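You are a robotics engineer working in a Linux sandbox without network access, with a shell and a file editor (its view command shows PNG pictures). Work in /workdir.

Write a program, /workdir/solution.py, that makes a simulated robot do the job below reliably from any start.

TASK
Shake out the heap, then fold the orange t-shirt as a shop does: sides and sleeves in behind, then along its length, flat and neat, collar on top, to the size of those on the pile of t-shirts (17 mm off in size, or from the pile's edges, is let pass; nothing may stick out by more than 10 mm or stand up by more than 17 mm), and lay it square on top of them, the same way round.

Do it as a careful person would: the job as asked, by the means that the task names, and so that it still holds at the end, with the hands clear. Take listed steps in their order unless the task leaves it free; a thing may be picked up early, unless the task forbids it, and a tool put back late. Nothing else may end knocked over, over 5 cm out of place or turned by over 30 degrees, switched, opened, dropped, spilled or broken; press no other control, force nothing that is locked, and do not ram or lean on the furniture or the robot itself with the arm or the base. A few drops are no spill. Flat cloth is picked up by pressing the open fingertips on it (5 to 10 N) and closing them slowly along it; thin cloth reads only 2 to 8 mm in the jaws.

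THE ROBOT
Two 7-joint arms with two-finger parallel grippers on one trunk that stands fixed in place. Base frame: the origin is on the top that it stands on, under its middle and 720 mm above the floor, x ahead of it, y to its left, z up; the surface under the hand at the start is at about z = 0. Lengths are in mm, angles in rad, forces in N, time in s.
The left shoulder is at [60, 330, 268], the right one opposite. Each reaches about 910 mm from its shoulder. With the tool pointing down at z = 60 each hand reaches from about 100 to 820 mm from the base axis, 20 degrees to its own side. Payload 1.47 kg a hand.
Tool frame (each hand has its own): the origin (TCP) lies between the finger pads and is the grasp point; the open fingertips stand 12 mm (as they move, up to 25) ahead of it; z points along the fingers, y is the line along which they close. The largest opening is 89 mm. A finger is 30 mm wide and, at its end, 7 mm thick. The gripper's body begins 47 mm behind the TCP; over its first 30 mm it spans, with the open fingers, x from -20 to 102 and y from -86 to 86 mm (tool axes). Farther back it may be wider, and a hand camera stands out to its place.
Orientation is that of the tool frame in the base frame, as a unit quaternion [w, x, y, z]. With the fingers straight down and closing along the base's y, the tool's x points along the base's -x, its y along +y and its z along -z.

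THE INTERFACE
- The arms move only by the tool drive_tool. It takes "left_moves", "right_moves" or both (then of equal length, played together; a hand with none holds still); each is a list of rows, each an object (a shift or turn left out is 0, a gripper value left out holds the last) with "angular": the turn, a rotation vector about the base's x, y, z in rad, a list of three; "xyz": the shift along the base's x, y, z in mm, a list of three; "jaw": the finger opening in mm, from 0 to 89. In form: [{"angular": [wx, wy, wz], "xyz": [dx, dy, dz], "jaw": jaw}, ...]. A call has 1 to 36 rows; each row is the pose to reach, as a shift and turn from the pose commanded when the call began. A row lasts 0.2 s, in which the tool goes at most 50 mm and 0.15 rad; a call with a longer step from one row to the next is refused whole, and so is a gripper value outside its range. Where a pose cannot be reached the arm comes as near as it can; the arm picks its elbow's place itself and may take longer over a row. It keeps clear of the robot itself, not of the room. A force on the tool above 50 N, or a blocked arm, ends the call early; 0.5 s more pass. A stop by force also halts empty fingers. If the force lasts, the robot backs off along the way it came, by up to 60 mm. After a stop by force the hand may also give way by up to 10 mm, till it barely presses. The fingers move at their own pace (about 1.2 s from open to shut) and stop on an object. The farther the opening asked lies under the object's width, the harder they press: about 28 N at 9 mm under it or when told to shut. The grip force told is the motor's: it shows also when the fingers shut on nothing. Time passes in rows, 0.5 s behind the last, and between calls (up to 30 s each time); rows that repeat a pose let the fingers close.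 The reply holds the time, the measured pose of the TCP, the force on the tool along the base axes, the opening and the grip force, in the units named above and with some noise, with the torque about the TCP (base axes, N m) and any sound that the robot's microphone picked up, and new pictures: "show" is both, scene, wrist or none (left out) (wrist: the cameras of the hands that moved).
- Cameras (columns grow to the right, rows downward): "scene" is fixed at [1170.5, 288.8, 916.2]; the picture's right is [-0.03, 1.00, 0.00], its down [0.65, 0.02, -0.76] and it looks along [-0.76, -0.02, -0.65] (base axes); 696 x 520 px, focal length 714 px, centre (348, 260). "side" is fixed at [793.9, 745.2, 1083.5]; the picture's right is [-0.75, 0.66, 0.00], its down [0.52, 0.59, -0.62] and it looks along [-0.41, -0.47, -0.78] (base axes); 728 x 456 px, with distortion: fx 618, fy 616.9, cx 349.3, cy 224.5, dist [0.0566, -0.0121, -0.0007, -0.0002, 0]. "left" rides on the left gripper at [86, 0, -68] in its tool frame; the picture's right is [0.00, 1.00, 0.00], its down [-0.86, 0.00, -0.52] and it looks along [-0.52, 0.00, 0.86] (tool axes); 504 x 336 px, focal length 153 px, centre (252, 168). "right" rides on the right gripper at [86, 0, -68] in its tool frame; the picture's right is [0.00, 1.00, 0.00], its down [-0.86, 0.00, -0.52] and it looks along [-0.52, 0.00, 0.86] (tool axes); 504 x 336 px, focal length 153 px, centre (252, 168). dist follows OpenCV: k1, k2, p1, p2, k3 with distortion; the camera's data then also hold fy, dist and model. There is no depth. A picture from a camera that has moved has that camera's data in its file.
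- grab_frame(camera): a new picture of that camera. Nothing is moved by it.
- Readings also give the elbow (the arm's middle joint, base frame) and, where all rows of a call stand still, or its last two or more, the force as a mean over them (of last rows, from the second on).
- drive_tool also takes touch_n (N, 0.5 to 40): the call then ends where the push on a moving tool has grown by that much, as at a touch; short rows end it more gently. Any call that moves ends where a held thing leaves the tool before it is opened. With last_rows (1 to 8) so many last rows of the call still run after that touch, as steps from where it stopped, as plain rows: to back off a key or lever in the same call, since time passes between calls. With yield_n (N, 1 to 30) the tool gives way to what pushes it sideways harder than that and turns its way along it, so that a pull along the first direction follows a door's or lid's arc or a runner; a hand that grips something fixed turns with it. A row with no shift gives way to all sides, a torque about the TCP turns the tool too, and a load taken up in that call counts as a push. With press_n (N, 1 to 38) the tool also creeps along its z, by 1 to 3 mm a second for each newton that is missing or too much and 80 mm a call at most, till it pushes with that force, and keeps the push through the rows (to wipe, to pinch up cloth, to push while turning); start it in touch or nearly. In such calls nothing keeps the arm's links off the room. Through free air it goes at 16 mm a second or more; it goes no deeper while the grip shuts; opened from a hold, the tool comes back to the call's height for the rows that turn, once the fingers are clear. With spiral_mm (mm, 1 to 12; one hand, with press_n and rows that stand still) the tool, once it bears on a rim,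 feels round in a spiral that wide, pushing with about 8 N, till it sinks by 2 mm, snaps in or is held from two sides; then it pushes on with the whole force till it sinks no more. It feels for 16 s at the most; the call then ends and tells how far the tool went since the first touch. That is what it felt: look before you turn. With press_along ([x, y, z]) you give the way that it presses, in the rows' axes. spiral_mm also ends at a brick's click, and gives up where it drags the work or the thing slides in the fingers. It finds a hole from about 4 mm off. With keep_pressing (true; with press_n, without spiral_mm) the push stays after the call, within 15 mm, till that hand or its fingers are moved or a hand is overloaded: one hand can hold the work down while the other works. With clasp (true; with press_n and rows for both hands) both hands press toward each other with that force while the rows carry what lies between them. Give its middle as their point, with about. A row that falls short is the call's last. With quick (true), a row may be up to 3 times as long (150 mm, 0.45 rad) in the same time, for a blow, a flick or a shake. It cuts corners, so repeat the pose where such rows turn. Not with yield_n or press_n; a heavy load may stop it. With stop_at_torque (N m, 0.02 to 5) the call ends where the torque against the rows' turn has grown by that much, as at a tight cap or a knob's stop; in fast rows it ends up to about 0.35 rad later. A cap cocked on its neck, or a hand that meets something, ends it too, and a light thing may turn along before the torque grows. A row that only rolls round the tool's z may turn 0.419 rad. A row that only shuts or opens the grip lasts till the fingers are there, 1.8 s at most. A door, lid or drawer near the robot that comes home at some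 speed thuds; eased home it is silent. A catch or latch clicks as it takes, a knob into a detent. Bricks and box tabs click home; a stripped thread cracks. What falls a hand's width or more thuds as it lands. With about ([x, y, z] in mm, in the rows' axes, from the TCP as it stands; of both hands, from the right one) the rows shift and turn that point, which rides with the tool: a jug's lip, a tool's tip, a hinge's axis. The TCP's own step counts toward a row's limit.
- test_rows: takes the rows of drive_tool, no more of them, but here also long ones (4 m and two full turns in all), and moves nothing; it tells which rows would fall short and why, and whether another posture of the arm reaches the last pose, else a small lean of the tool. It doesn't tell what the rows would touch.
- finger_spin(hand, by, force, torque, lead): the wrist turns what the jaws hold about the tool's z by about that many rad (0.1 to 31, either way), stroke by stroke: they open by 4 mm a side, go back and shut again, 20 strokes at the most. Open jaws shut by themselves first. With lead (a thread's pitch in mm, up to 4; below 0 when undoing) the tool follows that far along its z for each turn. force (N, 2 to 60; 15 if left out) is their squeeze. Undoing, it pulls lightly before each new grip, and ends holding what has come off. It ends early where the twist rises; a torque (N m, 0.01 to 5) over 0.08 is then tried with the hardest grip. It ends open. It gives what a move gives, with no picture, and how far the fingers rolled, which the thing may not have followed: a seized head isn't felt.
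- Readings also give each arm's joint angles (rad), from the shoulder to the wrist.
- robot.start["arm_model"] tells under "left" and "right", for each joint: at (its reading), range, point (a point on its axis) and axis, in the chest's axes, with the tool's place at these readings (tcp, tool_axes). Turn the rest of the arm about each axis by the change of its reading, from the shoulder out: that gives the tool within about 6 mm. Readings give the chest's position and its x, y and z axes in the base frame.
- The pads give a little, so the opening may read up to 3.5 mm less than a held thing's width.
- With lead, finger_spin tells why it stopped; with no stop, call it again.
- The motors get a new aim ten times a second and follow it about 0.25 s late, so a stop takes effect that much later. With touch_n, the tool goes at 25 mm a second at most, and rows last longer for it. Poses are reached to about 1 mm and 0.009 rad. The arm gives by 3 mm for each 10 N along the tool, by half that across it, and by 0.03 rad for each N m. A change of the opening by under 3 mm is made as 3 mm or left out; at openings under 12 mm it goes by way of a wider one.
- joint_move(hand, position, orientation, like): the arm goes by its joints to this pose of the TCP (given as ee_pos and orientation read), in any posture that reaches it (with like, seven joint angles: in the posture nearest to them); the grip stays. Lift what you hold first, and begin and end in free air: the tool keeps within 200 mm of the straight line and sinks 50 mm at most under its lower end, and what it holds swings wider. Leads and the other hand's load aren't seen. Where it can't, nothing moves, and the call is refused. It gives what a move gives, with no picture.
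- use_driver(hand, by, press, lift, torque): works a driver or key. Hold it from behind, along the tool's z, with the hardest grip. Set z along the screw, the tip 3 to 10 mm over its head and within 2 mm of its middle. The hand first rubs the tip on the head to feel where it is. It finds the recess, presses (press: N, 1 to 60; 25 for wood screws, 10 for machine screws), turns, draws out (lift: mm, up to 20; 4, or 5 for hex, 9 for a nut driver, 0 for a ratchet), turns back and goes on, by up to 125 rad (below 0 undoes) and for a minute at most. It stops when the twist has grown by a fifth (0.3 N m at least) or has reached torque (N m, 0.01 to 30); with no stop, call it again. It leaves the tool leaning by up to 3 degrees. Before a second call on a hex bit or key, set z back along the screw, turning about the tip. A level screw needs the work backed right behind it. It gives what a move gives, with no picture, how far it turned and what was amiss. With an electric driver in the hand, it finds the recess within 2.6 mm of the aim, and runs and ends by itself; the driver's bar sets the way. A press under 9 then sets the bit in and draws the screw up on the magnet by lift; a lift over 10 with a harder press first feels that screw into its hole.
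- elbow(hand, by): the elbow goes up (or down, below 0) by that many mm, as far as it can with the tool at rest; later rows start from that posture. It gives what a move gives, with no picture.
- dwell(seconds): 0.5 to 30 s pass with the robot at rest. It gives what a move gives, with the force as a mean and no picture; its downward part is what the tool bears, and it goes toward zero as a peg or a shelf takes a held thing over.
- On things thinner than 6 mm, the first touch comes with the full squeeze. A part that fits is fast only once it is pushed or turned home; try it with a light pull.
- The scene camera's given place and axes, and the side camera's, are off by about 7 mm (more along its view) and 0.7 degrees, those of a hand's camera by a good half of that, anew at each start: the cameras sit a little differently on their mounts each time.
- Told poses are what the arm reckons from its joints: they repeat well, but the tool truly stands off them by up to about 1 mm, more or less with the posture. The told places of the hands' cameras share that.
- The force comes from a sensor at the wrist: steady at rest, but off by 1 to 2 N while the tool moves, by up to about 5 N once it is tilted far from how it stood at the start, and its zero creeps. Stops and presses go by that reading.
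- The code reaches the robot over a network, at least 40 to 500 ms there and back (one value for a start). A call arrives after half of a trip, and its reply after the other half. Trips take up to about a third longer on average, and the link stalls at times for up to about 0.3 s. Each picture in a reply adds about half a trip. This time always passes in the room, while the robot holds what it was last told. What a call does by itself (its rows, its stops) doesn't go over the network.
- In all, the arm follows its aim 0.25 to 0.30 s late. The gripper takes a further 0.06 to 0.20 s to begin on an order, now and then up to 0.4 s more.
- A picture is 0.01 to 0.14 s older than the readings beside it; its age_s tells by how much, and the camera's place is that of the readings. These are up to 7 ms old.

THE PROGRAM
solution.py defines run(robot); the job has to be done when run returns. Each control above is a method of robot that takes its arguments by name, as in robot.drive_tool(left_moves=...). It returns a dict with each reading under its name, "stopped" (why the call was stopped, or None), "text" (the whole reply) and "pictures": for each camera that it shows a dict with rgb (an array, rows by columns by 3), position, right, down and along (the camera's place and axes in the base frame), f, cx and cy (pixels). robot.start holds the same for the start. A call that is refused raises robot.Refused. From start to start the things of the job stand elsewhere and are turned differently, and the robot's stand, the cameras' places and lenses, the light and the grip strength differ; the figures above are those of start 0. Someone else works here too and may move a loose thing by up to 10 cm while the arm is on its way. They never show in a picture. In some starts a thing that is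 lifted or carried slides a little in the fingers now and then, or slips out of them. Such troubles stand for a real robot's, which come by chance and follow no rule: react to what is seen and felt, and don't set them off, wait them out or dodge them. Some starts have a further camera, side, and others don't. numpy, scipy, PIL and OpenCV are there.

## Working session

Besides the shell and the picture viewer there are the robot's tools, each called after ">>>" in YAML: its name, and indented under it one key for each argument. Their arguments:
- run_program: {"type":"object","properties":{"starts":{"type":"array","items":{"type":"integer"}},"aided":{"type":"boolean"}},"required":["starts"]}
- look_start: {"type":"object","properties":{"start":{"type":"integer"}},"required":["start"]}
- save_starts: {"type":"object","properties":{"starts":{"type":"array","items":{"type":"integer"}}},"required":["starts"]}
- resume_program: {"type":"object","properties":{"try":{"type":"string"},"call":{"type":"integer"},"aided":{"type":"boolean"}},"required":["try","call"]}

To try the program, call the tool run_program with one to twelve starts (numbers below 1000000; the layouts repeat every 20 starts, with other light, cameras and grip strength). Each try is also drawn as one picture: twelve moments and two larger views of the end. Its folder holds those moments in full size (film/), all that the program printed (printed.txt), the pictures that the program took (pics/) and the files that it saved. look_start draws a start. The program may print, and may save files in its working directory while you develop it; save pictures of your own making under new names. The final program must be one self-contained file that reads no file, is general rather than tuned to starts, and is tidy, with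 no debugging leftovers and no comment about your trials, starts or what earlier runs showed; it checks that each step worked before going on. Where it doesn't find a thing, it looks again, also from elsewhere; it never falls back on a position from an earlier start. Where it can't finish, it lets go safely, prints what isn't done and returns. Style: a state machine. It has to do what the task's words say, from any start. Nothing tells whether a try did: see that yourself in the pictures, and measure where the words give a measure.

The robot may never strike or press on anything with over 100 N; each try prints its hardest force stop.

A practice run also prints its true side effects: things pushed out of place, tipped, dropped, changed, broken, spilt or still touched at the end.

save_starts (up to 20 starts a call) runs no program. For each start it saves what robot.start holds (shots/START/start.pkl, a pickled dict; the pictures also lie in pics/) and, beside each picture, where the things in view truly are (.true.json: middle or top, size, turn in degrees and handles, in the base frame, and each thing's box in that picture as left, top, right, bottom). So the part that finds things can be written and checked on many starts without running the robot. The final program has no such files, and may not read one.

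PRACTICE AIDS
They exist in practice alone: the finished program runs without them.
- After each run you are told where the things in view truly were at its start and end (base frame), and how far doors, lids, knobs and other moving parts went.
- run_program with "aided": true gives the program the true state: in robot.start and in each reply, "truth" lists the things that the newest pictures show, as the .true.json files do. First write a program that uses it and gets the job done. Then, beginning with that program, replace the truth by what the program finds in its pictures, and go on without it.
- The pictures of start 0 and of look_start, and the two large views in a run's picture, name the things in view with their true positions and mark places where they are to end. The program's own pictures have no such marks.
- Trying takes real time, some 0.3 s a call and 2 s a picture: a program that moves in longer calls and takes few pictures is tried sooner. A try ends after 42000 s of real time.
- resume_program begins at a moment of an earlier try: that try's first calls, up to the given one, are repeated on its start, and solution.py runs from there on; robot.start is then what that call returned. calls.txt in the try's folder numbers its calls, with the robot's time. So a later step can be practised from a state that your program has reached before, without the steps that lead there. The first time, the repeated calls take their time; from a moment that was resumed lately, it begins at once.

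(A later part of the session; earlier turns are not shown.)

```bash
cd /workdir; cat src/a_head.py src/b_arm.py src/c_plan.py
```

```text
"""Shakes out the orange t-shirt, folds it as a shop does and lays it on the pile.

Lengths are in mm, angles in rad, forces in N, all in the robot's base frame.
"""
import itertools
from dataclasses import dataclass, field

import cv2
import numpy as np
from scipy import ndimage
from scipy.optimize import least_squares, minimize
from scipy.spatial.transform import Rotation

HANDS = ("left", "right")
UP = np.array([0.0, 0.0, 1.0])


class Setback(Exception):
    """A step did not work out; the state machine looks again and carries on from what it sees."""


# ---------------------------------------------------------------- plane geometry

def unit(v):
    v = np.asarray(v, float)
    return v / np.maximum(np.linalg.norm(v, axis=-1, keepdims=True), 1e-9)


def heading(v):
    v = np.asarray(v, float)
    return np.arctan2(v[..., 1], v[..., 0])


def direction(angle):
    return np.stack([np.cos(angle), np.sin(angle)], -1)


def left_of(v):
    v = np.asarray(v, float)
    return np.stack([-v[..., 1], v[..., 0]], -1)


def wrap(angle, period=2 * np.pi):
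    return (angle + period / 2) % period - period / 2


def length(v):
    return np.linalg.norm(v, axis=-1)


def at_height(xy, z):
    xy = np.asarray(xy, float)[..., :2]
    return np.concatenate([xy, np.broadcast_to(z, xy.shape[:-1])[..., None]], -1)


@dataclass
class Frame:
    """A place on the table with a forward direction; local points are (ahead, to the left)."""
    origin: np.ndarray
    angle: float

    @property
    def ahead(self):
        return direction(self.angle)

    @property
    def left(self):
        return left_of(self.ahead)

    def world(self, local):
        local = np.asarray(local, float)
        return self.origin + local[..., :1] * self.ahead + local[..., 1:2] * self.left

    def local(self, points):
        offset = np.asarray(points, float)[..., :2] - self.origin
        return np.stack([offset @ self.ahead, offset @ self.left], -1)


@dataclass
class Box(Frame):
    """A rectangle about its origin, up to a height."""
    size: np.ndarray = None
    top: float = 0.0

    def distance(self, points):
        """Signed distance in the plane from the outline, below 0 inside."""
        over = np.abs(self.local(points)) - self.size / 2
        return length(np.maximum(over, 0)) + np.minimum(over.max(-1), 0)

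    def corners(self):
        return self.world(np.array([[1, 1], [1, -1], [-1, -1], [-1, 1]]) * self.size / 2)


# ---------------------------------------------------------------- the arms' shape and reach

# (link, from, to, radius) with all joints at zero; from the shoulder, y toward the robot's middle
LINK_CAPSULES = [
    (0, (0, 0, -225), (0, 0, -110), 48), (1, (0, 0, -60), (0, 0, -60), 50), (1, (0, -12, 0), (0, 30, 0), 50),
    (2, (0, 76, 0), (0, 70, 95), 43), (2, (0, 30, 130), (0, 0, 190), 44),
    (3, (10, 0, 245), (52, 0, 293), 45),
    (4, (52, -62, 293), (-15, -55, 365), 40), (4, (-25, -15, 410), (-25, 0, 460), 42),
    (5, (-25, -20, 500), (-25, -58, 545), 38), (5, (-25, -68, 590), (-25, -66, 635), 38),
    (6, (-25, 0, 635), (-60, 0, 630), 44), (6, (-101, 0, 622), (-101, 0, 735), 45)]
# (centre in the tool frame, radius), with the fingers half open
HAND_BALLS = [((0, 22, -85), 42), ((0, -22, -85), 42), ((-26, 0, -92), 28), ((48, 0, -100), 26), ((81, 0, -76), 26),
              ((0, 46, -45), 24), ((0, -46, -45), 24), ((0, 16, 6), 17), ((0, -16, 6), 17)]
POST_BALLS = ([((0, 0, 15), 46)] + [((x, 0, 60), 38) for x in (18, -30, -85)]
              + [((-48, 0, z), 26) for z in range(100, 900, 40)])
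JOINT_MM = 200.0     # what a radian of room at a joint's limit counts as, in mm of clearance


def rotation_vectors(matrices):
    return Rotation.from_matrix(matrices.reshape(-1, 3, 3)).as_rotvec().reshape(matrices.shape[:-1])


def rotation_matrices(vectors):
    return Rotation.from_rotvec(vectors.reshape(-1, 3)).as_matrix().reshape(vectors.shape + (3,))


def ball_gap(centres, radii, others, other_radii):
    """The smallest gap between two sets of balls; leading axes are broadcast."""
    a, b = centres.astype(np.float32), others.astype(np.float32)
    a = np.concatenate([-2 * a, np.einsum("...i,...i", a, a)[..., None] + 1, np.ones_like(a[..., :1])], -1)
    b = np.concatenate([b, np.ones_like(b[..., :1]), np.einsum("...i,...i", b, b)[..., None]], -1)
    gaps = np.sqrt(a @ np.ascontiguousarray(np.swapaxes(b, -1, -2)))
    gaps -= (radii[:, None] + other_radii).astype(np.float32)
    return gaps.reshape(gaps.shape[:-2] + (-1,)).min(-1).astype(float)


class Arm:
    """Kinematics of one arm for many postures at once."""

    def __init__(self, start, hand):
        model, chest = start["arm_model"][hand], np.array(start["chest position"], float)
        axes = np.array(start["chest axes"], float)
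        self.limits = np.array(model["range"], float)
        self._set(np.array(model["point"]) @ axes + chest, np.array(model["axis"]) @ axes,
                  np.array(model["tcp"]) @ axes + chest, (np.array(model["tool_axes"]) @ axes).T)
        turns, shifts = self._links(-np.array([model["at"]], float))
        self._set(*(part[0] for part in self._geometry(turns, shifts)))
        self.shoulder = self.points[0]
        inward = np.array([1, -np.sign(self.shoulder[1]), 1])
        balls = []
        for link, a, b, radius in LINK_CAPSULES:
            count = int(np.ceil(length(np.subtract(b, a)) / (1.3 * radius))) + 1
            balls += [(link, self.shoulder + p * inward, radius) for p in np.linspace(a, b, count)]
        balls += [(7, self.tcp + self.tool @ centre, radius) for centre, radius in HAND_BALLS]
        self.ball_link, self.ball_centre, self.radii = (np.array(part) for part in zip(*balls))
        self.is_finger = np.arange(len(balls)) >= len(balls) - 2

    def _set(self, points, axes, tcp, tool):
        self.points, self.axes, self.tcp = points, unit(axes), tcp
        self.tool = Rotation.from_matrix(tool).as_matrix()
        self.cross = np.cross(np.eye(3)[None], self.axes[:, None])

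    def _links(self, q):
        turns, shifts = np.empty((len(q), 8, 3, 3)), np.zeros((len(q), 8, 3))
        turns[:, 0] = np.eye(3)
        own = (np.eye(3) + np.sin(q)[..., None, None] * self.cross
               + (1 - np.cos(q))[..., None, None] * (self.cross @ self.cross))
        for i in range(7):
            turns[:, i + 1] = turns[:, i] @ own[:, i]
            shifts[:, i + 1] = shifts[:, i] + (turns[:, i] - turns[:, i + 1]) @ self.points[i]
        return turns, shifts

    def _geometry(self, turns, shifts):
        points = np.einsum("nkij,kj->nki", turns[:, :7], self.points) + shifts[:, :7]
        axes = np.einsum("nkij,kj->nki", turns[:, :7], self.axes)
        return points, axes, turns[:, 7] @ self.tcp + shifts[:, 7], turns[:, 7] @ self.tool

    def pose(self, q):
        return self._geometry(*self._links(q))[2:]

    def balls(self, q):
        turns, shifts = self._links(q.reshape(-1, 7))
        centres = np.concatenate([self.ball_centre[self.ball_link == link] @ np.swapaxes(turns[:, link], 1, 2)
                                  + shifts[:, link, None] for link in range(8)], 1)
        return centres.reshape(q.shape[:-1] + centres.shape[1:])

    def step(self, q, position, turn, rounds=3):
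        """The postures that the controller reaches from q, and by how many mm they miss."""
        for i in range(rounds + 1):
            points, axes, tcp, tool = self._geometry(*self._links(q))
            miss = turn @ np.swapaxes(tool, 1, 2)
            error = np.concatenate([(position - tcp) / 1000, np.stack(
                [miss[:, 2, 1] - miss[:, 1, 2], miss[:, 0, 2] - miss[:, 2, 0], miss[:, 1, 0] - miss[:, 0, 1]], 1) / 2], 1)
            if i == rounds:
                return q, 1000 * length(error[:, :3]) + 150 * length(error[:, 3:])
            jacobian = np.concatenate([np.cross(axes, tcp[:, None] - points) / 1000, axes], 2)
            gram = np.swapaxes(jacobian, 1, 2) @ jacobian + 1e-4 * np.eye(6)
            change = (jacobian @ np.linalg.solve(gram, error[..., None]))[..., 0]
            q = q + change * np.minimum(1, 0.6 / np.maximum(np.abs(change).max(1, keepdims=True), 1e-9))

    def posture(self, position, turn):
        """Elbow-up postures with the arm in one upright plane, and by how many mm they miss."""
        upper, fore, hand = np.diff([self.points[1], self.points[3], self.points[5], self.tcp], axis=0)[:, ::2]
        wrist = position - turn[:, :, 2] * hand[1] - self.shoulder
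        azimuth = heading(wrist)
        lean = np.arctan2((turn[:, :2, 2] * direction(azimuth)).sum(1), -turn[:, 2, 2])
        out, up = length(wrist[:, :2]) + hand[0] * np.cos(lean), wrist[:, 2] + hand[0] * np.sin(lean)
        a, b = length(upper), length(fore)
        bend = np.arccos(np.clip((out ** 2 + up ** 2 - a * a - b * b) / (2 * a * b), -0.95, 0.99))
        q = np.zeros((len(position), 7))
        q[:, 0] = azimuth * self.axes[0, 2]
        q[:, 1] = np.arctan2(out, up) - np.arctan2(b * np.sin(bend), a + b * np.cos(bend)) - np.arctan2(*upper)
        q[:, 3] = bend + np.arctan2(*upper) - np.arctan2(*fore)
        q[:, 5] = np.pi - lean - q[:, 1] - q[:, 3]
        roll = np.swapaxes(self.pose(q)[1], 1, 2) @ turn
        q[:, 6] = heading(roll[:, :2, 0]) * (self.axes[6] @ self.tool[:, 2])
        return self.step(q, position, turn, 4)

    def follow(self, positions, turns, q=None):
        """The postures along paths (paths by steps by ...), and each path's worst miss."""
        q, worst = self.posture(positions[:, 0], turns[:, 0]) if q is None else (np.tile(q, (len(positions), 1)), 0)
        postures = []
        for i in range(positions.shape[1]):
            q, miss = self.step(q, positions[:, i], turns[:, i])
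            worst = np.maximum(worst, miss)
            postures.append(q)
        return np.stack(postures, 1), worst

    def joint_room(self, q):
        """Room to the joints' limits and to the stretched elbow, in mm of clearance."""
        room = np.minimum(q - self.limits[:, 0], self.limits[:, 1] - q).min(-1)
        return JOINT_MM * np.minimum(room, q[..., 3] - 0.6)

    def self_gap(self, balls):
        near, far = self.ball_link <= 2, self.ball_link >= 6
        return ball_gap(balls[..., near, :], self.radii[near], balls[..., far, :], self.radii[far])


# ---------------------------------------------------------------- planning of hand paths
# A track is an array of key poses, each [x, y, z of the fingertips, heading of the closing line,
# lean of the fingers along that line and across it, 1 where the hand is in the air and may lean any way].

TIP = 25.0               # from the TCP to the half-shut fingertips
FINGER_WIDTH = 30.0
FURNITURE_TOP = 320.0    # the arms stay above this wherever the floor is not seen beside the table
SAFE = 0.0               # margins are in mm beyond the clearance that is asked for
AMPLE = 25.0
TIGHTEST = -8.0          # the least margin with which a path is still taken; the balls are then just apart


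def other_hand(hand):
    return HANDS[1 - HANDS.index(hand)]


def worth(margin):
    """Clearance is worth having up to a point, and lacking it costs dearly."""
    return np.where(margin < SAFE, 3 * margin - 10 - 100 * (margin < TIGHTEST), 0.6 * np.minimum(margin, AMPLE))


def key(xy, z, closing, lean=0.0, pitch=0.0, free=0.0):
    xy = np.asarray(xy, float)
    return np.stack(np.broadcast_arrays(xy[..., 0], xy[..., 1], z, closing, lean, pitch, free), -1).astype(float)


def track(*keys):
    return np.stack(np.broadcast_arrays(*keys), -2)


def raised(keys, by):
    return keys + by * np.eye(7)[2]


def subdivide(keys, counts):
    parts = [keys[..., i, None, :] + (keys[..., i + 1, None, :] - keys[..., i, None, :])
             * (np.arange(1, n + 1) / n)[:, None] for i, n in enumerate(counts)]
    return np.concatenate([keys[..., :1, :]] + parts, -2)


def steps_between(keys, mm, rad):
    change = np.diff(keys, axis=-2)
    need = np.maximum(length(change[..., :3]) / mm, length(change[..., 3:6]) / rad)
    return np.maximum(np.ceil(need.max(tuple(range(need.ndim - 1))) - 1e-6), 1).astype(int)


def tool_poses(arm, keys):
    """TCP positions and orientations for key poses, leaning as far as the arm's reach asks for."""
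    offset = keys[..., :2] - arm.shoulder[:2]
    radial, closing = unit(offset), direction(keys[..., 3])
    across = left_of(closing)
    wished = keys[..., 4:5] * closing + keys[..., 5:6] * across
    leans = np.linspace(-0.9, 1.2, 43)
    out = length(offset)[..., None] - 272 * np.sin(leans) - 76 * np.cos(leans)
    up = keys[..., 2:3] + 272 * np.cos(leans) - 76 * np.sin(leans) - arm.shoulder[2]
    span = np.hypot(out, up)
    extra = leans - (wished * radial).sum(-1, keepdims=True)
    strain = np.maximum(np.maximum(span - 615, 195 - span), np.maximum(130 - out, 0)) + 25 * np.abs(extra)
    weight = np.exp(strain.min(-1, keepdims=True) - strain)
    need = (weight * extra).sum(-1) / weight.sum(-1)
    share = (radial * across).sum(-1)
    pitch = np.clip(need * share / np.maximum(share ** 2, 0.3), -0.5, 0.5)
    free = keys[..., 6:7]
    lean = wished + (1 - free) * pitch[..., None] * across + free * need[..., None] * radial
    upright = np.stack([at_height(across, 0), at_height(closing, 0), np.broadcast_to(-UP, keys[..., :3].shape)], -1)
    turns = rotation_matrices(at_height(-left_of(lean), 0)) @ upright
    corner_drop = np.abs(turns[..., 2, 0]) * FINGER_WIDTH / 2
    return keys[..., :3] - TIP * turns[..., 2] + corner_drop[..., None] * UP, turns


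def turned(keys, by):
    """The same fingertip path and lean with the hand turned about the upright."""
    by = np.asarray(by)[..., None]
    keys = keys + by * np.eye(7)[3]
    keys[..., 4:6] = keys[..., 4:6] * np.cos(by) - left_of(keys[..., 4:6]) * np.sin(by)
    return keys


def leaning_apart(tracks):
    """Hands that work close together point at each other a little, which keeps the wrists apart."""
    tracks = [t.copy() for t in tracks]
    for own, other in itertools.permutations(tracks, 2):
        toward = other[..., :2] - own[..., :2]
        lean = np.clip((200 - length(toward)) / 300, 0, 0.25)
        own[..., 5] += lean * (unit(toward) * left_of(direction(own[..., 3]))).sum(-1)
    return tracks


@dataclass
class Plan:
    """For each track: which hand follows it, by how much that hand is turned, and its postures;
    starts holds the postures in which both arms begin."""
    margin: float
    score: float
    hands: tuple
    turns: tuple
    starts: dict
    postures: tuple

    def keys(self, tracks):
        return {hand: turned(t, turn) for hand, turn, t in zip(self.hands, self.turns, leaning_apart(tracks))}


class Planner:
    """Rates paths by their clearance from the room, the pile and the robot itself."""

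    def __init__(self, start):
        self.arms = {hand: Arm(start, hand) for hand in HANDS}
        self.post = np.array([c for c, _ in POST_BALLS], float), np.array([r for _, r in POST_BALLS], float)
        self.room = None
        self.pile = None
        self.rests = {hand: self._rest_postures(hand) for hand in HANDS}

    def clearance(self, hand, q):
        """The margin of each posture, and the arm's balls."""
        arm = self.arms[hand]
        balls = arm.balls(q)
        moving = arm.ball_link >= 2
        centres, radii, finger = balls[..., moving, :], arm.radii[moving], arm.is_finger[moving]
        bottom = centres[..., 2] - radii
        gaps = [arm.joint_room(q) - 6, arm.self_gap(balls) - 15, ball_gap(centres, radii, *self.post) - 12,
                np.where(finger, np.inf, 2 * bottom - 4).min(-1)]
        if self.room is not None:
            beside = self.room.furniture_distance(centres) - radii - 10
            gaps.append(np.maximum(beside, bottom - FURNITURE_TOP)[..., arm.ball_link[moving] > 2].min(-1))
        if self.pile is not None:
            gap = np.maximum(self.pile.distance(centres) - radii, bottom - self.pile.top)
            gaps.append(np.where(finger, 4 * gap + 40, 2 * gap - 4).min(-1))
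        return np.min(gaps, 0), balls

    def between_arms(self, balls):
        return ball_gap(balls["left"], self.arms["left"].radii, balls["right"], self.arms["right"].radii) - 10

    def rate(self, hand, keys, counts, q=None):
        """Margins, postures and balls for a batch of tracks that one hand is to follow."""
        arm = self.arms[hand]
        positions, turns = tool_poses(arm, subdivide(keys, counts))
        postures, miss = arm.follow(positions, turns, q)
        margins, balls = self.clearance(hand, postures)
        return np.minimum(margins.min(1), np.where(miss > 3, -miss, np.inf)), postures, balls

    def plans(self, tracks, skews=(0.0,), halves=(0.0, np.pi), orders=None):
        """The best plan for each of a batch of jobs; tracks holds one or two arrays (jobs by keys by 7).

        The hands may swap tracks, face either way and close askew by any of skews.
        """
        tracks, jobs = leaning_apart(tracks), len(tracks[0])
        counts = steps_between(np.array(tracks), 75, 0.33)
        turns = np.array([skew + half for skew in skews for half in halves])
        options = [[] for _ in range(jobs)]
        for hands in orders or itertools.permutations(HANDS, len(tracks)):
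            rated = [self.rate(hand, np.concatenate([turned(t, turn) for turn in turns]), counts)
                     for hand, t in zip(hands, tracks)]
            for choice in itertools.product(range(len(turns)), repeat=len(tracks)):
                for job in range(jobs):
                    parts = [[part[c * jobs + job] for part in r] for c, r in zip(choice, rated)]
                    cost = sum(12 * abs(wrap(turns[c], np.pi)) + 0.5 * abs(p[1][0, 6]) for c, p in zip(choice, parts))
                    options[job].append((min(p[0] for p in parts), cost, hands, turns[list(choice)], parts))
        return [self._best_option(found) for found in options]

    def _best_option(self, options):
        best = None
        for margin, cost, hands, turns, parts in sorted(options, key=lambda o: o[1] - worth(o[0])):
            if best is not None and worth(margin) - cost <= best.score:
                break
            balls, starts = ({hand: part[i] for hand, part in zip(hands, parts)} for i in (2, 1))
            starts = {hand: postures[0] for hand, postures in starts.items()}
            if len(hands) == 2:
                gap = self.between_arms(balls).min()
            else:
                idle = other_hand(hands[0])
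                gaps = self.between_arms({**balls, idle: self.arms[idle].balls(self.rests[idle])[:, None]}).min(1)
                rest = np.argmax(np.minimum(gaps, 2 * AMPLE))
                gap, starts[idle] = gaps[rest], self.rests[idle][rest]
            margin = min(margin, gap)
            if best is None or worth(margin) - cost > best.score:
                best = Plan(margin, worth(margin) - cost, hands, tuple(turns), starts, tuple(part[1] for part in parts))
        return best

    def best_plan(self, jobs, costs=0.0, **freedom):
        """The best of several jobs, each a list of tracks: its number and its plan."""
        plans = self.plans([np.array(role) for role in zip(*jobs)], **freedom)
        best = int(np.argmax([plan.score for plan in plans] - np.asarray(costs)))
        return best, plans[best]

    def posture(self, hand, keys):
        return self.arms[hand].posture(*tool_poses(self.arms[hand], keys))[0]

    def lookout(self, hand, radius=380, inward=0.2, z=440, turn=0.3, pitch=0.4):
        """A high pose from which the hand's camera overlooks the table."""
        shoulder = self.arms[hand].shoulder[:2]
        side = -np.sign(shoulder[1])
        return key(shoulder + radius * direction(side * inward), z, side * (inward + turn) - np.pi / 2, pitch=pitch, free=1)

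    def _rest_postures(self, hand):
        return self.posture(hand, np.array([self.lookout(hand), self.lookout(hand, 380, -0.45, 450, 0.9, 0.3),
                                            self.lookout(hand, 270, -0.1, 560, 0.3, 0.2), self.lookout(hand, 420, -1.1, 480, 0.9, 0.3)]))

    def route(self, now, goals):
        """Legs (hand, posture) that take the arms, one at a time, to their goals; and the route's margin."""
        known = {}

        def leg_margin(hand, start, end, other):
            name = hand, start.tobytes(), end.tobytes(), other.tobytes()
            if name not in known:
                postures = np.linspace(start, end, 14)
                margins, balls = self.clearance(hand, postures)
                heights = self.arms[hand].pose(postures)[0][:, 2]
                gaps = self.between_arms({hand: balls, other_hand(hand): self.arms[other_hand(hand)].balls(other)})
                margins = np.minimum(margins, gaps)
                known[name] = min(margins.min() - min(margins[0], 0), heights.min() - min(*heights[[0, -1]], 170) + 35)
            return known[name]

        best = -np.inf, None, None
        for detours in sorted(itertools.product(range(5), repeat=2), key=np.count_nonzero):
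            for first, then in itertools.product(itertools.permutations(HANDS), repeat=2):
                steps = [(hand, self.rests[hand][i - 1]) for hand, i in zip(first, detours) if i]
                state, legs, margin = dict(now), [], AMPLE
                for hand, end in steps + [(hand, goals[hand]) for hand in then]:
                    if np.abs(end - state[hand]).max() > 0.03:
                        margin = min(margin, leg_margin(hand, state[hand], end, state[other_hand(hand)]))
                        state[hand] = end
                        legs.append((hand, end))
                best = max(best, (worth(margin) - 4 * len(legs), margin, legs), key=lambda route: route[0])
            if best[1] > AMPLE / 2:
                break
        return best[2], best[1]
```

```bash
cd /workdir; cat src/d_see.py src/e_move.py
```

```text
# ---------------------------------------------------------------- seeing

FLOOR_Z = -720.0
PILE_TOP = 42.0
ORANGE = 0.41            # redness half way between the table's and the shirt's


class Camera:
    """The place and lens with which a picture was taken."""

    def __init__(self, picture):
        self.told = {name: value for name, value in picture.items() if name != "rgb"}
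        self.remount(np.zeros(6))

    def remount(self, error):
        """Corrects the camera's told place by a shift and a turn in its own axes."""
        axes = np.array([self.told[name] for name in ("right", "down", "along")], float)
        self.position = np.array(self.told["position"], float) + error[:3] @ axes
        self.axes = Rotation.from_rotvec(error[3:]).as_matrix() @ axes

    def project(self, points):
        p = self.told
        local = (np.asarray(points, np.float32) - self.position.astype(np.float32)) @ self.axes.T.astype(np.float32)
        flat = local[..., :2] / np.maximum(local[..., 2:], 1.0)
        seen = local[..., 2] > 1.0
        if p.get("dist") is not None:
            k1, k2, p1, p2, k3 = p["dist"]
            x, y, r2 = flat[..., 0], flat[..., 1], np.minimum((flat ** 2).sum(-1), 4)
            flat = flat * (1 + r2 * (k1 + r2 * (k2 + r2 * k3)))[..., None] + np.stack(
                [2 * p1 * x * y + p2 * (r2 + 2 * x * x), p1 * (r2 + 2 * y * y) + 2 * p2 * x * y], -1)
            seen &= r2 < 1.5
        pixels = flat * np.float32([p["f"], p.get("fy") or p["f"]]) + np.float32([p["cx"] - 0.5, p["cy"] - 0.5])
        return np.where(seen[..., None], np.clip(pixels, -10, 5000), -10).astype(np.float32)

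    def on_table(self, pixels):
        """Where the rays of a hand camera's pixels meet the table's plane."""
        p = self.told
        rays = at_height((pixels - [p["cx"] - 0.5, p["cy"] - 0.5]) / p["f"], 1.0) @ self.axes
        return self.position[:2] - rays[:, :2] * self.position[2] / rays[:, 2:]


class View(Camera):
    """A picture, sorted by colour against the table's green."""

    def __init__(self, picture):
        super().__init__(picture)
        rgb = cv2.GaussianBlur(np.asarray(picture["rgb"], np.float32), (0, 0), 0.6) + 4
        red, blue = np.log(rgb[..., 0] / rgb[..., 1]), np.log(rgb[..., 2] / rgb[..., 1])
        green = (red < -0.12) & (blue < 0) & (blue > -0.5) & (rgb[..., 1] > 50)
        cast = (np.median(red[green]), np.median(blue[green])) if green.sum() > 1500 else (-0.26, -0.23)
        red, blue, lit = red - cast[0], blue - cast[1], rgb.max(-1) > 42
        self.greenness = rgb[..., 1] - rgb[..., 0]
        self.brightness = rgb.mean(-1)
        self.redness = np.where(lit, red + 0.5 * blue, 0.2).astype(np.float32)
        self.table = lit & (red < 0.13) & (np.abs(blue) < 0.2) & (red + blue < 0.24)
        self.yellow = lit & (red > 0.15) & (blue < -0.3) & (self.redness < 0.3)
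        self.pale = (rgb.max(-1) > 90) & (red > 0.12) & (blue < -0.04) & (self.redness < 0.36)
        self.grey = lit & (red > 0.14) & (blue > 0.06) & (self.redness < ORANGE)

    def sample(self, image, pixels, outside=0.0):
        return cv2.remap(np.asarray(image, np.float32), pixels, None, cv2.INTER_LINEAR, borderValue=outside)


class Chart:
    """A square grid on a level plane, on which pictures are laid as seen from straight above."""

    def __init__(self, centre, reach, step):
        self.corner, self.step = np.asarray(centre, float) - reach, step
        ticks = np.arange(0, 2 * reach, step, dtype=np.float32)
        self.points = np.stack(np.meshgrid(ticks, ticks), -1) + self.corner.astype(np.float32)

    def read(self, image, points, outside=0):
        cells = np.round((np.asarray(points)[..., :2] - self.corner) / self.step).astype(int)
        inside = ((cells >= 0) & (cells < len(image))).all(-1)
        cells = np.clip(cells, 0, len(image) - 1)
        return np.where(inside, image[cells[..., 1], cells[..., 0]], outside)

    def disc(self, mm):
        return cv2.getStructuringElement(cv2.MORPH_ELLIPSE, (2 * int(mm / self.step) + 1,) * 2)

    def opened(self, mask, mm):
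        return cv2.morphologyEx(mask.astype(np.uint8), cv2.MORPH_OPEN, self.disc(mm)) > 0

    def closed(self, mask, mm):
        return cv2.morphologyEx(mask.astype(np.uint8), cv2.MORPH_CLOSE, self.disc(mm)) > 0

    def blob(self, mask):
        """The largest patch of a mask with its holes filled, and its outline; None if there is none."""
        contours, _ = cv2.findContours(mask.astype(np.uint8), cv2.RETR_EXTERNAL, cv2.CHAIN_APPROX_NONE)
        contour = max(contours, key=cv2.contourArea, default=None)
        if contour is None or cv2.contourArea(contour) * self.step ** 2 < 2000:
            return None
        filled = cv2.drawContours(np.zeros(mask.shape, np.uint8), [contour], -1, 1, -1) > 0
        return Patch(self, filled, contour[:, 0] * self.step + self.corner)


@dataclass
class Patch:
    """A thing's shape from above."""
    chart: Chart
    mask: np.ndarray
    outline: np.ndarray
    print_mask: np.ndarray = None

    @property
    def area(self):
        return self.mask.sum() * self.chart.step ** 2

    @property
    def centre(self):
        return self.chart.points[self.mask].mean(0).astype(float)

    @property
    def print_area(self):
        return self.print_mask.sum() * self.chart.step ** 2

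    def covers(self, points):
        return self.chart.read(self.mask, points) > 0

    def extent(self, frame, stations, axis, sign):
        """How far the shape reaches along one of a frame's axes, at stations on the other; NaN where it is absent."""
        ticks = np.arange(-600, 600, 1.0)
        local = np.stack(np.broadcast_arrays(ticks * sign, np.asarray(stations, float)[:, None]), -1)
        inside = self.covers(frame.world(local[..., ::-1] if axis else local))
        return np.where(inside.any(1), sign * (ticks[-1 - inside[:, ::-1].argmax(1)] + 0.5), np.nan)


def fit_line(stations, values):
    """Offset and slope of a line through most of the values."""
    stations, values = np.asarray(stations, float)[np.isfinite(values)], values[np.isfinite(values)]
    if len(values) < 3:
        raise Setback("an edge of the shirt is not to be seen")
    i, j = np.triu_indices(len(values), max(1, len(values) // 4))
    slope = np.median((values[j] - values[i]) / (stations[j] - stations[i]))
    return np.median(values - slope * stations), slope


def square_up(patch, angle):
    """The rectangle of a folded shirt, from its two long edges and its ends."""
    frame = Frame(patch.centre, angle)
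    for _ in range(2):
        ahead = frame.local(patch.outline)[:, 0]
        stations = np.linspace(ahead.min() + 25, ahead.max() - 45, 20)
        (left, left_slope), (right, right_slope) = (fit_line(stations, patch.extent(frame, stations, 1, s)) for s in (1, -1))
        frame = Frame(frame.world([0, (left + right) / 2]), frame.angle + np.arctan((left_slope + right_slope) / 2))
    across = np.linspace(-0.4, 0.4, 33) * (left - right)
    front = np.nanpercentile(patch.extent(frame, across, 0, 1), 92)
    back = np.nanmedian(patch.extent(frame, across, 0, -1))
    return Box(frame.world([(front + back) / 2, 0]), frame.angle, np.array([front - back, left - right]))


def collar_sign(patch, box):
    """Above 0 if the neck and the sloping shoulders are at the box's front end, below 0 if at its back."""
    across = np.linspace(-0.44, 0.44, 23) * box.size[1]
    ends = [sign * patch.extent(box, across, 0, sign) for sign in (1, -1)]
    neck, middle, shoulder = (np.abs(np.abs(across) / box.size[1] - share) < 0.05 for share in (0.27, 0.0, 0.44))
    front, back = (2 * np.nanmean(end[neck]) - np.nanmean(end[middle]) - np.nanmean(end[shoulder]) for end in ends)
    return front - back


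def find_pile(view, near):
    """The pile as a box that points where its collars point."""
    chart = Chart(near, 260, 1.0)
    pixels = view.project(at_height(chart.points, PILE_TOP - 8))
    top = chart.blob(chart.opened(view.sample(view.yellow, pixels) > 0.5, 4))
    if top is None or not 20000 < top.area < 70000:
        return None
    _, (a, b), degrees = cv2.minAreaRect(top.outline.astype(np.float32))
    angle = np.radians(degrees) + (np.pi / 2 if b > a else 0)
    box = square_up(top, angle)
    box = square_up(top, box.angle + (np.pi if collar_sign(top, box) < 0 else 0))
    box.top = PILE_TOP
    return box if top.area > 0.86 * box.size.prod() and 1.08 < box.size[0] / box.size[1] < 1.4 else None


def find_shirt(views, table, pile, near, reach=480, z=3.0, step=1.5):
    """The orange shirt on the table, from the first view; the others fill in what it can't see
    and cut off what stands up and so hides the table behind it."""
    chart = Chart(near, reach, step)
    shape = chart.points.shape[:2]
    cloth, pale, known, bare = (np.zeros(shape, bool) for _ in range(4))
    for view in views:
        pixels = view.project(at_height(chart.points, z))
        own_cloth, own_pale = view.sample(view.redness, pixels) > ORANGE, view.sample(view.pale, pixels) > 0.5
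        own_bare = view.sample(view.table, pixels) > 0.5
        cloth |= own_cloth & ~known
        pale |= own_pale & ~known
        known |= chart.closed(own_cloth | own_pale | own_bare, 5)
        bare |= cv2.erode(own_bare.astype(np.uint8), chart.disc(5 + z / 2)) > 0
    cloth &= (table.distance(chart.points) < -3) & ~bare
    pale = chart.opened(pale & chart.closed(cloth, 30) & (pile.distance(chart.points) > 25), 3)
    patch = chart.blob(chart.opened(cloth | chart.closed(cloth | pale, 3) & (cv2.dilate(pale.astype(np.uint8), chart.disc(6)) > 0), 3))
    if patch is not None:
        patch.print_mask = pale & patch.mask
    return patch


class Room:
    """The table's outline, the furniture beside it, and the hand cameras' true places on their mounts."""

    def __init__(self, views):
        self.mounts = {hand: np.zeros(6) for hand in HANDS}
        self.edge_points = []
        self.table = self._rough_table([view for _, view in views])
        for reach in (45, 20):
            self.edge_points = []
            for hand, view in views:
                self._measure_edges(hand, view, reach)
            self._adjust()
            for hand, view in views:
                view.remount(self.mounts[hand])
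        self.chart = Chart([200, 0], 1100, 10.0)
        self.furniture = ndimage.distance_transform_edt(~self._find_furniture([view for _, view in views]), 10.0) - 5

    def furniture_distance(self, points):
        return self.chart.read(self.furniture, points)

    def add(self, hand, view):
        view.remount(self.mounts[hand])
        self._measure_edges(hand, view, 14)
        self._adjust()
        view.remount(self.mounts[hand])

    @staticmethod
    def _rough_table(views):
        chart = Chart([0, 0], 1300, 6.0)
        green, other = (np.zeros(chart.points.shape[:2]) for _ in range(2))
        for view in views:
            pixels = view.project(at_height(chart.points, 0))
            green += view.sample(view.table, pixels)
            other += view.sample(view.redness > ORANGE, pixels)
        top = chart.blob(chart.opened((green > 0.5) & (green > other), 20))
        if top is None:
            raise Setback("the table is not to be seen")
        edge = top.outline[chart.read(cv2.dilate(other, chart.disc(20)), top.outline) > 0.5]

        def rectangle(angle):
            local = Frame(np.zeros(2), angle).local(top.outline)
            low, high = np.percentile(local, [2, 98], 0)
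            return Box(Frame(np.zeros(2), angle).world((low + high) / 2), angle, high - low)

        return max(map(rectangle, np.radians(np.arange(0, 90, 0.5))),
                   key=lambda box: np.exp(-(box.distance(edge) / 15) ** 2).sum())

    def _sides(self, spacing):
        """For each side of the table: its number, points along it, and the way out."""
        corners = self.table.corners()
        for side, (a, b) in enumerate(zip(corners, np.roll(corners, -1, 0))):
            yield side, np.linspace(a, b, int(length(b - a) / spacing) + 1), left_of(unit(b - a))

    def _measure_edges(self, hand, view, reach):
        across = np.arange(-reach - 12, reach + 13.0)
        for side, points, outward in self._sides(20):
            points = points[2:-2][length(points[2:-2] - view.position[:2]) < 1.4 * view.position[2]]
            if len(points) == 0:
                continue
            pixels = view.project(at_height(points[:, None] + across[:, None] * outward, 0))
            profile = view.sample(view.greenness, pixels, np.nan)
            inner, outer = profile[:, :7].mean(1), profile[:, -7:].mean(1)
            clean = ((view.sample(view.table, pixels)[:, :7].min(1) > 0.9) & np.isfinite(profile).all(1)
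                     & (view.sample(view.redness, pixels)[:, -7:].min(1) > ORANGE))
            share = np.clip((profile - outer[:, None]) / np.maximum(inner - outer, 1)[:, None], 0.2, 0.8)
            crossing = across[0] - 0.5 + ((share - 0.2) / 0.6).sum(1)
            if clean.sum() < 8:
                continue
            stations = length(points - points[0])
            offset, slope = fit_line(stations[clean], crossing[clean])
            straight = clean & (np.abs(crossing - offset - slope * stations) < 1.5)
            if straight.sum() >= max(8, 0.6 * clean.sum()) and abs(slope) < 0.04:
                ends = np.flatnonzero(straight)[[0, -1]]
                found = points[ends] + (offset + slope * stations[ends, None]) * outward
                self.edge_points.append((hand, Camera(view.told), side, view.project(at_height(found, 0)).astype(float)))

    def _adjust(self):
        """Fits the table's sides and both mounts so that all pictures agree on the table's edges."""
        outward = self.table.angle + np.array([0, -0.5, 1, 0.5]) * np.pi
        offsets = direction(outward) @ self.table.origin + self.table.size[[0, 1, 0, 1]] / 2
        spread = np.tile([3.0] * 3 + [0.006] * 3, 2)

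        def misses(x):
            found = []
            for hand, camera, side, pixels in self.edge_points:
                camera.remount((x[5:] * spread).reshape(2, 6)[HANDS.index(hand)])
                normal = direction(outward[side] + x[4] / 500)
                found.append((camera.on_table(pixels) @ normal - offsets[side] - x[side]) / 1.2)
            found = np.concatenate(found + [[]])
            return np.concatenate([x[5:], x[:5] / 100, found / (1 + found ** 2 / 4) ** 0.25])

        guess = np.concatenate([np.zeros(5), np.concatenate([self.mounts[hand] for hand in HANDS]) / spread])
        x = least_squares(misses, guess, max_nfev=12).x
        misses(x)
        self.mounts = dict(zip(HANDS, (x[5:] * spread).reshape(2, 6)))
        reach, angle = offsets + x[:4], self.table.angle + x[4] / 500
        middle = Frame(np.zeros(2), angle).world([(reach[0] - reach[2]) / 2, (reach[3] - reach[1]) / 2])
        self.table = Box(middle, angle, np.array([reach[0] + reach[2], reach[1] + reach[3]]))

    def _find_furniture(self, views):
        """Everything beyond those stretches of the table's edge beside which no picture shows the floor,
        and a hand's width more, since furniture overhangs its feet."""
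        blocked = np.zeros(self.chart.points.shape[:2], bool)
        away = np.arange(20, 400, 20.0)
        for _, points, outward in self._sides(10):
            free = np.zeros(len(points), bool)
            floor = at_height(points[:, None] + away[:, None] * outward, FLOOR_Z)
            for view in views:
                pixels = view.project(floor)
                passing = view.position + (floor - view.position) * view.position[2] / (view.position[2] - FLOOR_Z)
                redness = view.sample(view.redness, pixels, np.nan)
                visible = (self.table.distance(passing) > 12) & np.isfinite(redness)
                free |= (visible.sum(1) >= 4) & (((redness > ORANGE) & visible).sum(1) > 0.75 * visible.sum(1))
            free = ndimage.minimum_filter(ndimage.median_filter(free, 9, mode="nearest"), 21, mode="nearest")
            offset = self.chart.points - points[0]
            place = np.round(offset @ unit(points[-1] - points[0]) / length(points[1] - points[0])).astype(int)
            blocked |= (offset @ outward > 0) & ~free[np.clip(place, 0, len(free) - 1)] & (place >= 0) & (place < len(free))
        return blocked


# ---------------------------------------------------------------- moving

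FAST, STEADY, SLOW = 48.0, 32.0, 16.0     # mm in a row
WIDE = 89.0
PRESS = 7.0
HOVER = 130.0


class Hands:
    """The two hands: their readings, paths of rows, and travel through free air."""

    def __init__(self, robot, planner):
        self.robot, self.planner, self.reading = robot, planner, dict(robot.start)
        self.force_zero = {hand: np.zeros(3) for hand in HANDS}

    def joints(self, hand):
        return np.array(self.reading[hand + "_joint angles"], float)

    def width(self, hand):
        return float(self.reading[hand + "_width"])

    def force(self, hand):
        return np.array(self.reading[hand + "_wrist_force"], float) - self.force_zero[hand]

    def pose(self, hand):
        """The pose that the hand is told to hold: where it presses, a little below where it is."""
        w, x, y, z = self.reading[hand + "_orientation"]
        give = max(self.force(hand)[2] - 1.0, 0.0) / 2.2
        return np.array(self.reading[hand + "_ee_pos"], float) - give * UP, Rotation.from_quat([x, y, z, w]).as_matrix()

    def fingertips(self, hand):
        position, turn = self.pose(hand)
        return position + TIP * turn[:, 2] - abs(turn[2, 0]) * FINGER_WIDTH / 2 * UP

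    def drive(self, rows, **options):
        """One call of rows; returns why it was stopped, if it was."""
        try:
            reply = self.robot.drive_tool(**{hand + "_moves": moves for hand, moves in rows.items()}, **options)
        except self.robot.Refused as refusal:
            raise Setback(f"a move was refused ({refusal})")
        self.reading.update(reply)
        return reply["stopped"]

    def set_jaws(self, opening, hands=HANDS):
        hands = [hand for hand in hands if abs(self.width(hand) - opening) > 3.5]
        if hands:
            self.drive({hand: [{"jaw": float(opening)}] for hand in hands})

    def _leg(self, hand, start, end, count):
        """Poses from the key start, or from where the hand is, to the key end."""
        arm = self.planner.arms[hand]
        if start is not None:
            return tool_poses(arm, np.linspace(start, end, count + 1))
        (position, turn), (last_position, last_turn) = self.pose(hand), tool_poses(arm, end)
        shares = np.linspace(0, 1, count + 1)[:, None]
        return (position + shares * (last_position - position),
                rotation_matrices(shares * rotation_vectors(last_turn @ turn.T)) @ turn)

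    def follow(self, keys, paces, jaws=None, **options):
        """Takes the hands through their keys, each at its pace and with its opening; returns why it was stopped."""
        paces = np.broadcast_to(paces, len(next(iter(keys.values()))))
        rows = {hand: [] for hand in keys}
        for i, (pace, jaw) in enumerate(zip(paces, np.broadcast_to(np.array(jaws, object), len(paces)))):
            for count in range(1, 200):
                legs = {hand: self._leg(hand, k[i - 1] if i else None, k[i], count) for hand, k in keys.items()}
                if all(length(np.diff(p, axis=0)).max() <= pace
                       and length(rotation_vectors(r[1:] @ np.swapaxes(r[:-1], 1, 2))).max() <= 0.135 for p, r in legs.values()):
                    break
            for hand, (positions, turns) in legs.items():
                rows[hand] += [(position, turn, jaw) for position, turn in zip(positions[1:], turns[1:])]
        origins = {hand: self.pose(hand) for hand in keys}
        for first in range(0, len(rows[next(iter(keys))]), 36):
            call = {hand: [] for hand in keys}
            for hand, (origin, facing) in list(origins.items()):
                for position, turn, jaw in rows[hand][first:first + 36]:
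                    call[hand].append({"xyz": (position - origin).tolist(), "angular": rotation_vectors(turn @ facing.T).tolist(),
                                       **({} if jaw is None else {"jaw": float(jaw)})})
                    origins[hand] = position, turn
            stopped = self.drive(call, **options)
            if stopped:
                return stopped
        return None

    def shake(self, swing, times, hands=HANDS):
        rows = [{"xyz": [float(v) for v in swing]}, {"xyz": [0.0, 0.0, 0.0]}] * times
        return self.drive({hand: rows for hand in hands}, quick=True)

    def press(self, hands):
        """Presses the open fingertips on the cloth."""
        for _ in range(5):
            light = [hand for hand in hands if not 4.5 < self.force(hand)[2] < 12]
            if not light:
                return
            self.drive({hand: [{}] * 3 for hand in light}, press_n=PRESS, press_along=[0.0, 0.0, -1.0])
        raise Setback("the fingertips find nothing to press on")

    def rise(self, height):
        """Takes hands that are lower than this straight up."""
        lifts = {hand: height - self.fingertips(hand)[2] for hand in HANDS if self.fingertips(hand)[2] < height - 15}
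        if lifts:
            shares = np.linspace(0, 1, int(max(lifts.values()) / FAST) + 2)[1:]
            self.drive({hand: [{"xyz": [0.0, 0.0, float(lift * share)]} for share in shares] for hand, lift in lifts.items()})

    def travel(self, goals):
        """Takes the empty hands through free air to these postures."""
        now = {hand: self.joints(hand) for hand in HANDS}
        legs, margin = self.planner.route(now, {**now, **goals})
        if margin < TIGHTEST:
            raise Setback("the arms have no clear way")
        for hand, posture in legs:
            self._joint_move(hand, posture)
        self.force_zero = {hand: np.array(self.reading[hand + "_wrist_force"], float) for hand in HANDS}

    def _joint_move(self, hand, posture, splits=2):
        (position,), (turn,) = self.planner.arms[hand].pose(posture[None])
        x, y, z, w = Rotation.from_matrix(turn).as_quat()
        try:
            reply = self.robot.joint_move(hand=hand, position=position.tolist(), like=posture.tolist(),
                                          orientation=[float(v) for v in (w, x, y, z)])
        except self.robot.Refused as refusal:
            if not splits:
                raise Setback(f"the {hand} arm can't get there ({refusal})")
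            self._joint_move(hand, (self.joints(hand) + posture) / 2, splits - 1)
            return self._joint_move(hand, posture, splits - 1)
        self.reading.update(reply)
        if reply["stopped"] or length(self.pose(hand)[0] - position) > 15:
            raise Setback(f"the {hand} arm did not arrive ({reply['stopped']})")


class Eyes:
    """Takes pictures from suitable places and keeps what is known of the room."""

    def __init__(self, robot, hands, planner):
        self.robot, self.hands, self.planner = robot, hands, planner
        self.room = None

    def snap(self, hand):
        view = View(self.robot.grab_frame(camera=hand)["pictures"][hand])
        if self.room is not None:
            self.room.add(hand, view)
        return view

    def survey(self):
        """Looks all round from above; learns the room and returns the views."""
        self.hands.rise(400)
        self.hands.set_jaws(WIDE)
        views, self.room = [], None
        for turn, pitch in ((-1.4, 0.0), (1.3, 0.15), (-0.5, 0.55), (0.3, 0.4)):
            self.hands.travel({hand: self.planner.posture(hand, self.planner.lookout(hand, turn=turn, pitch=pitch)[None])[0]
                               for hand in HANDS})
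            views += [(hand, self.snap(hand)) for hand in HANDS]
        self.room = self.planner.room = Room(views)
        return [view for _, view in views[::-1]]

    def look(self, centre, size):
        """Views of a spot: first from straight above it, then from where the other hand waits."""
        height, back = np.clip(0.75 * size + 150, 300, 520), max(0.5 * size - 130, 0) + 25
        facings = np.arange(8) * np.pi / 4
        keys = key(centre - back * direction(facings), height - 124, facings - np.pi / 2, pitch=0.546, free=1)
        plans = self.planner.plans([keys[:, None]], halves=(0.0,))
        plan = max(plans, key=lambda p: p.score - 3 * np.abs(p.postures[0][0, [2, 4, 6]]).sum())
        if plan.margin < TIGHTEST:
            raise Setback("no hand gets above the spot to look at")
        self.hands.travel(plan.starts)
        self.hands.set_jaws(WIDE)
        return [self.snap(plan.hands[0]), self.snap(other_hand(plan.hands[0]))]
```

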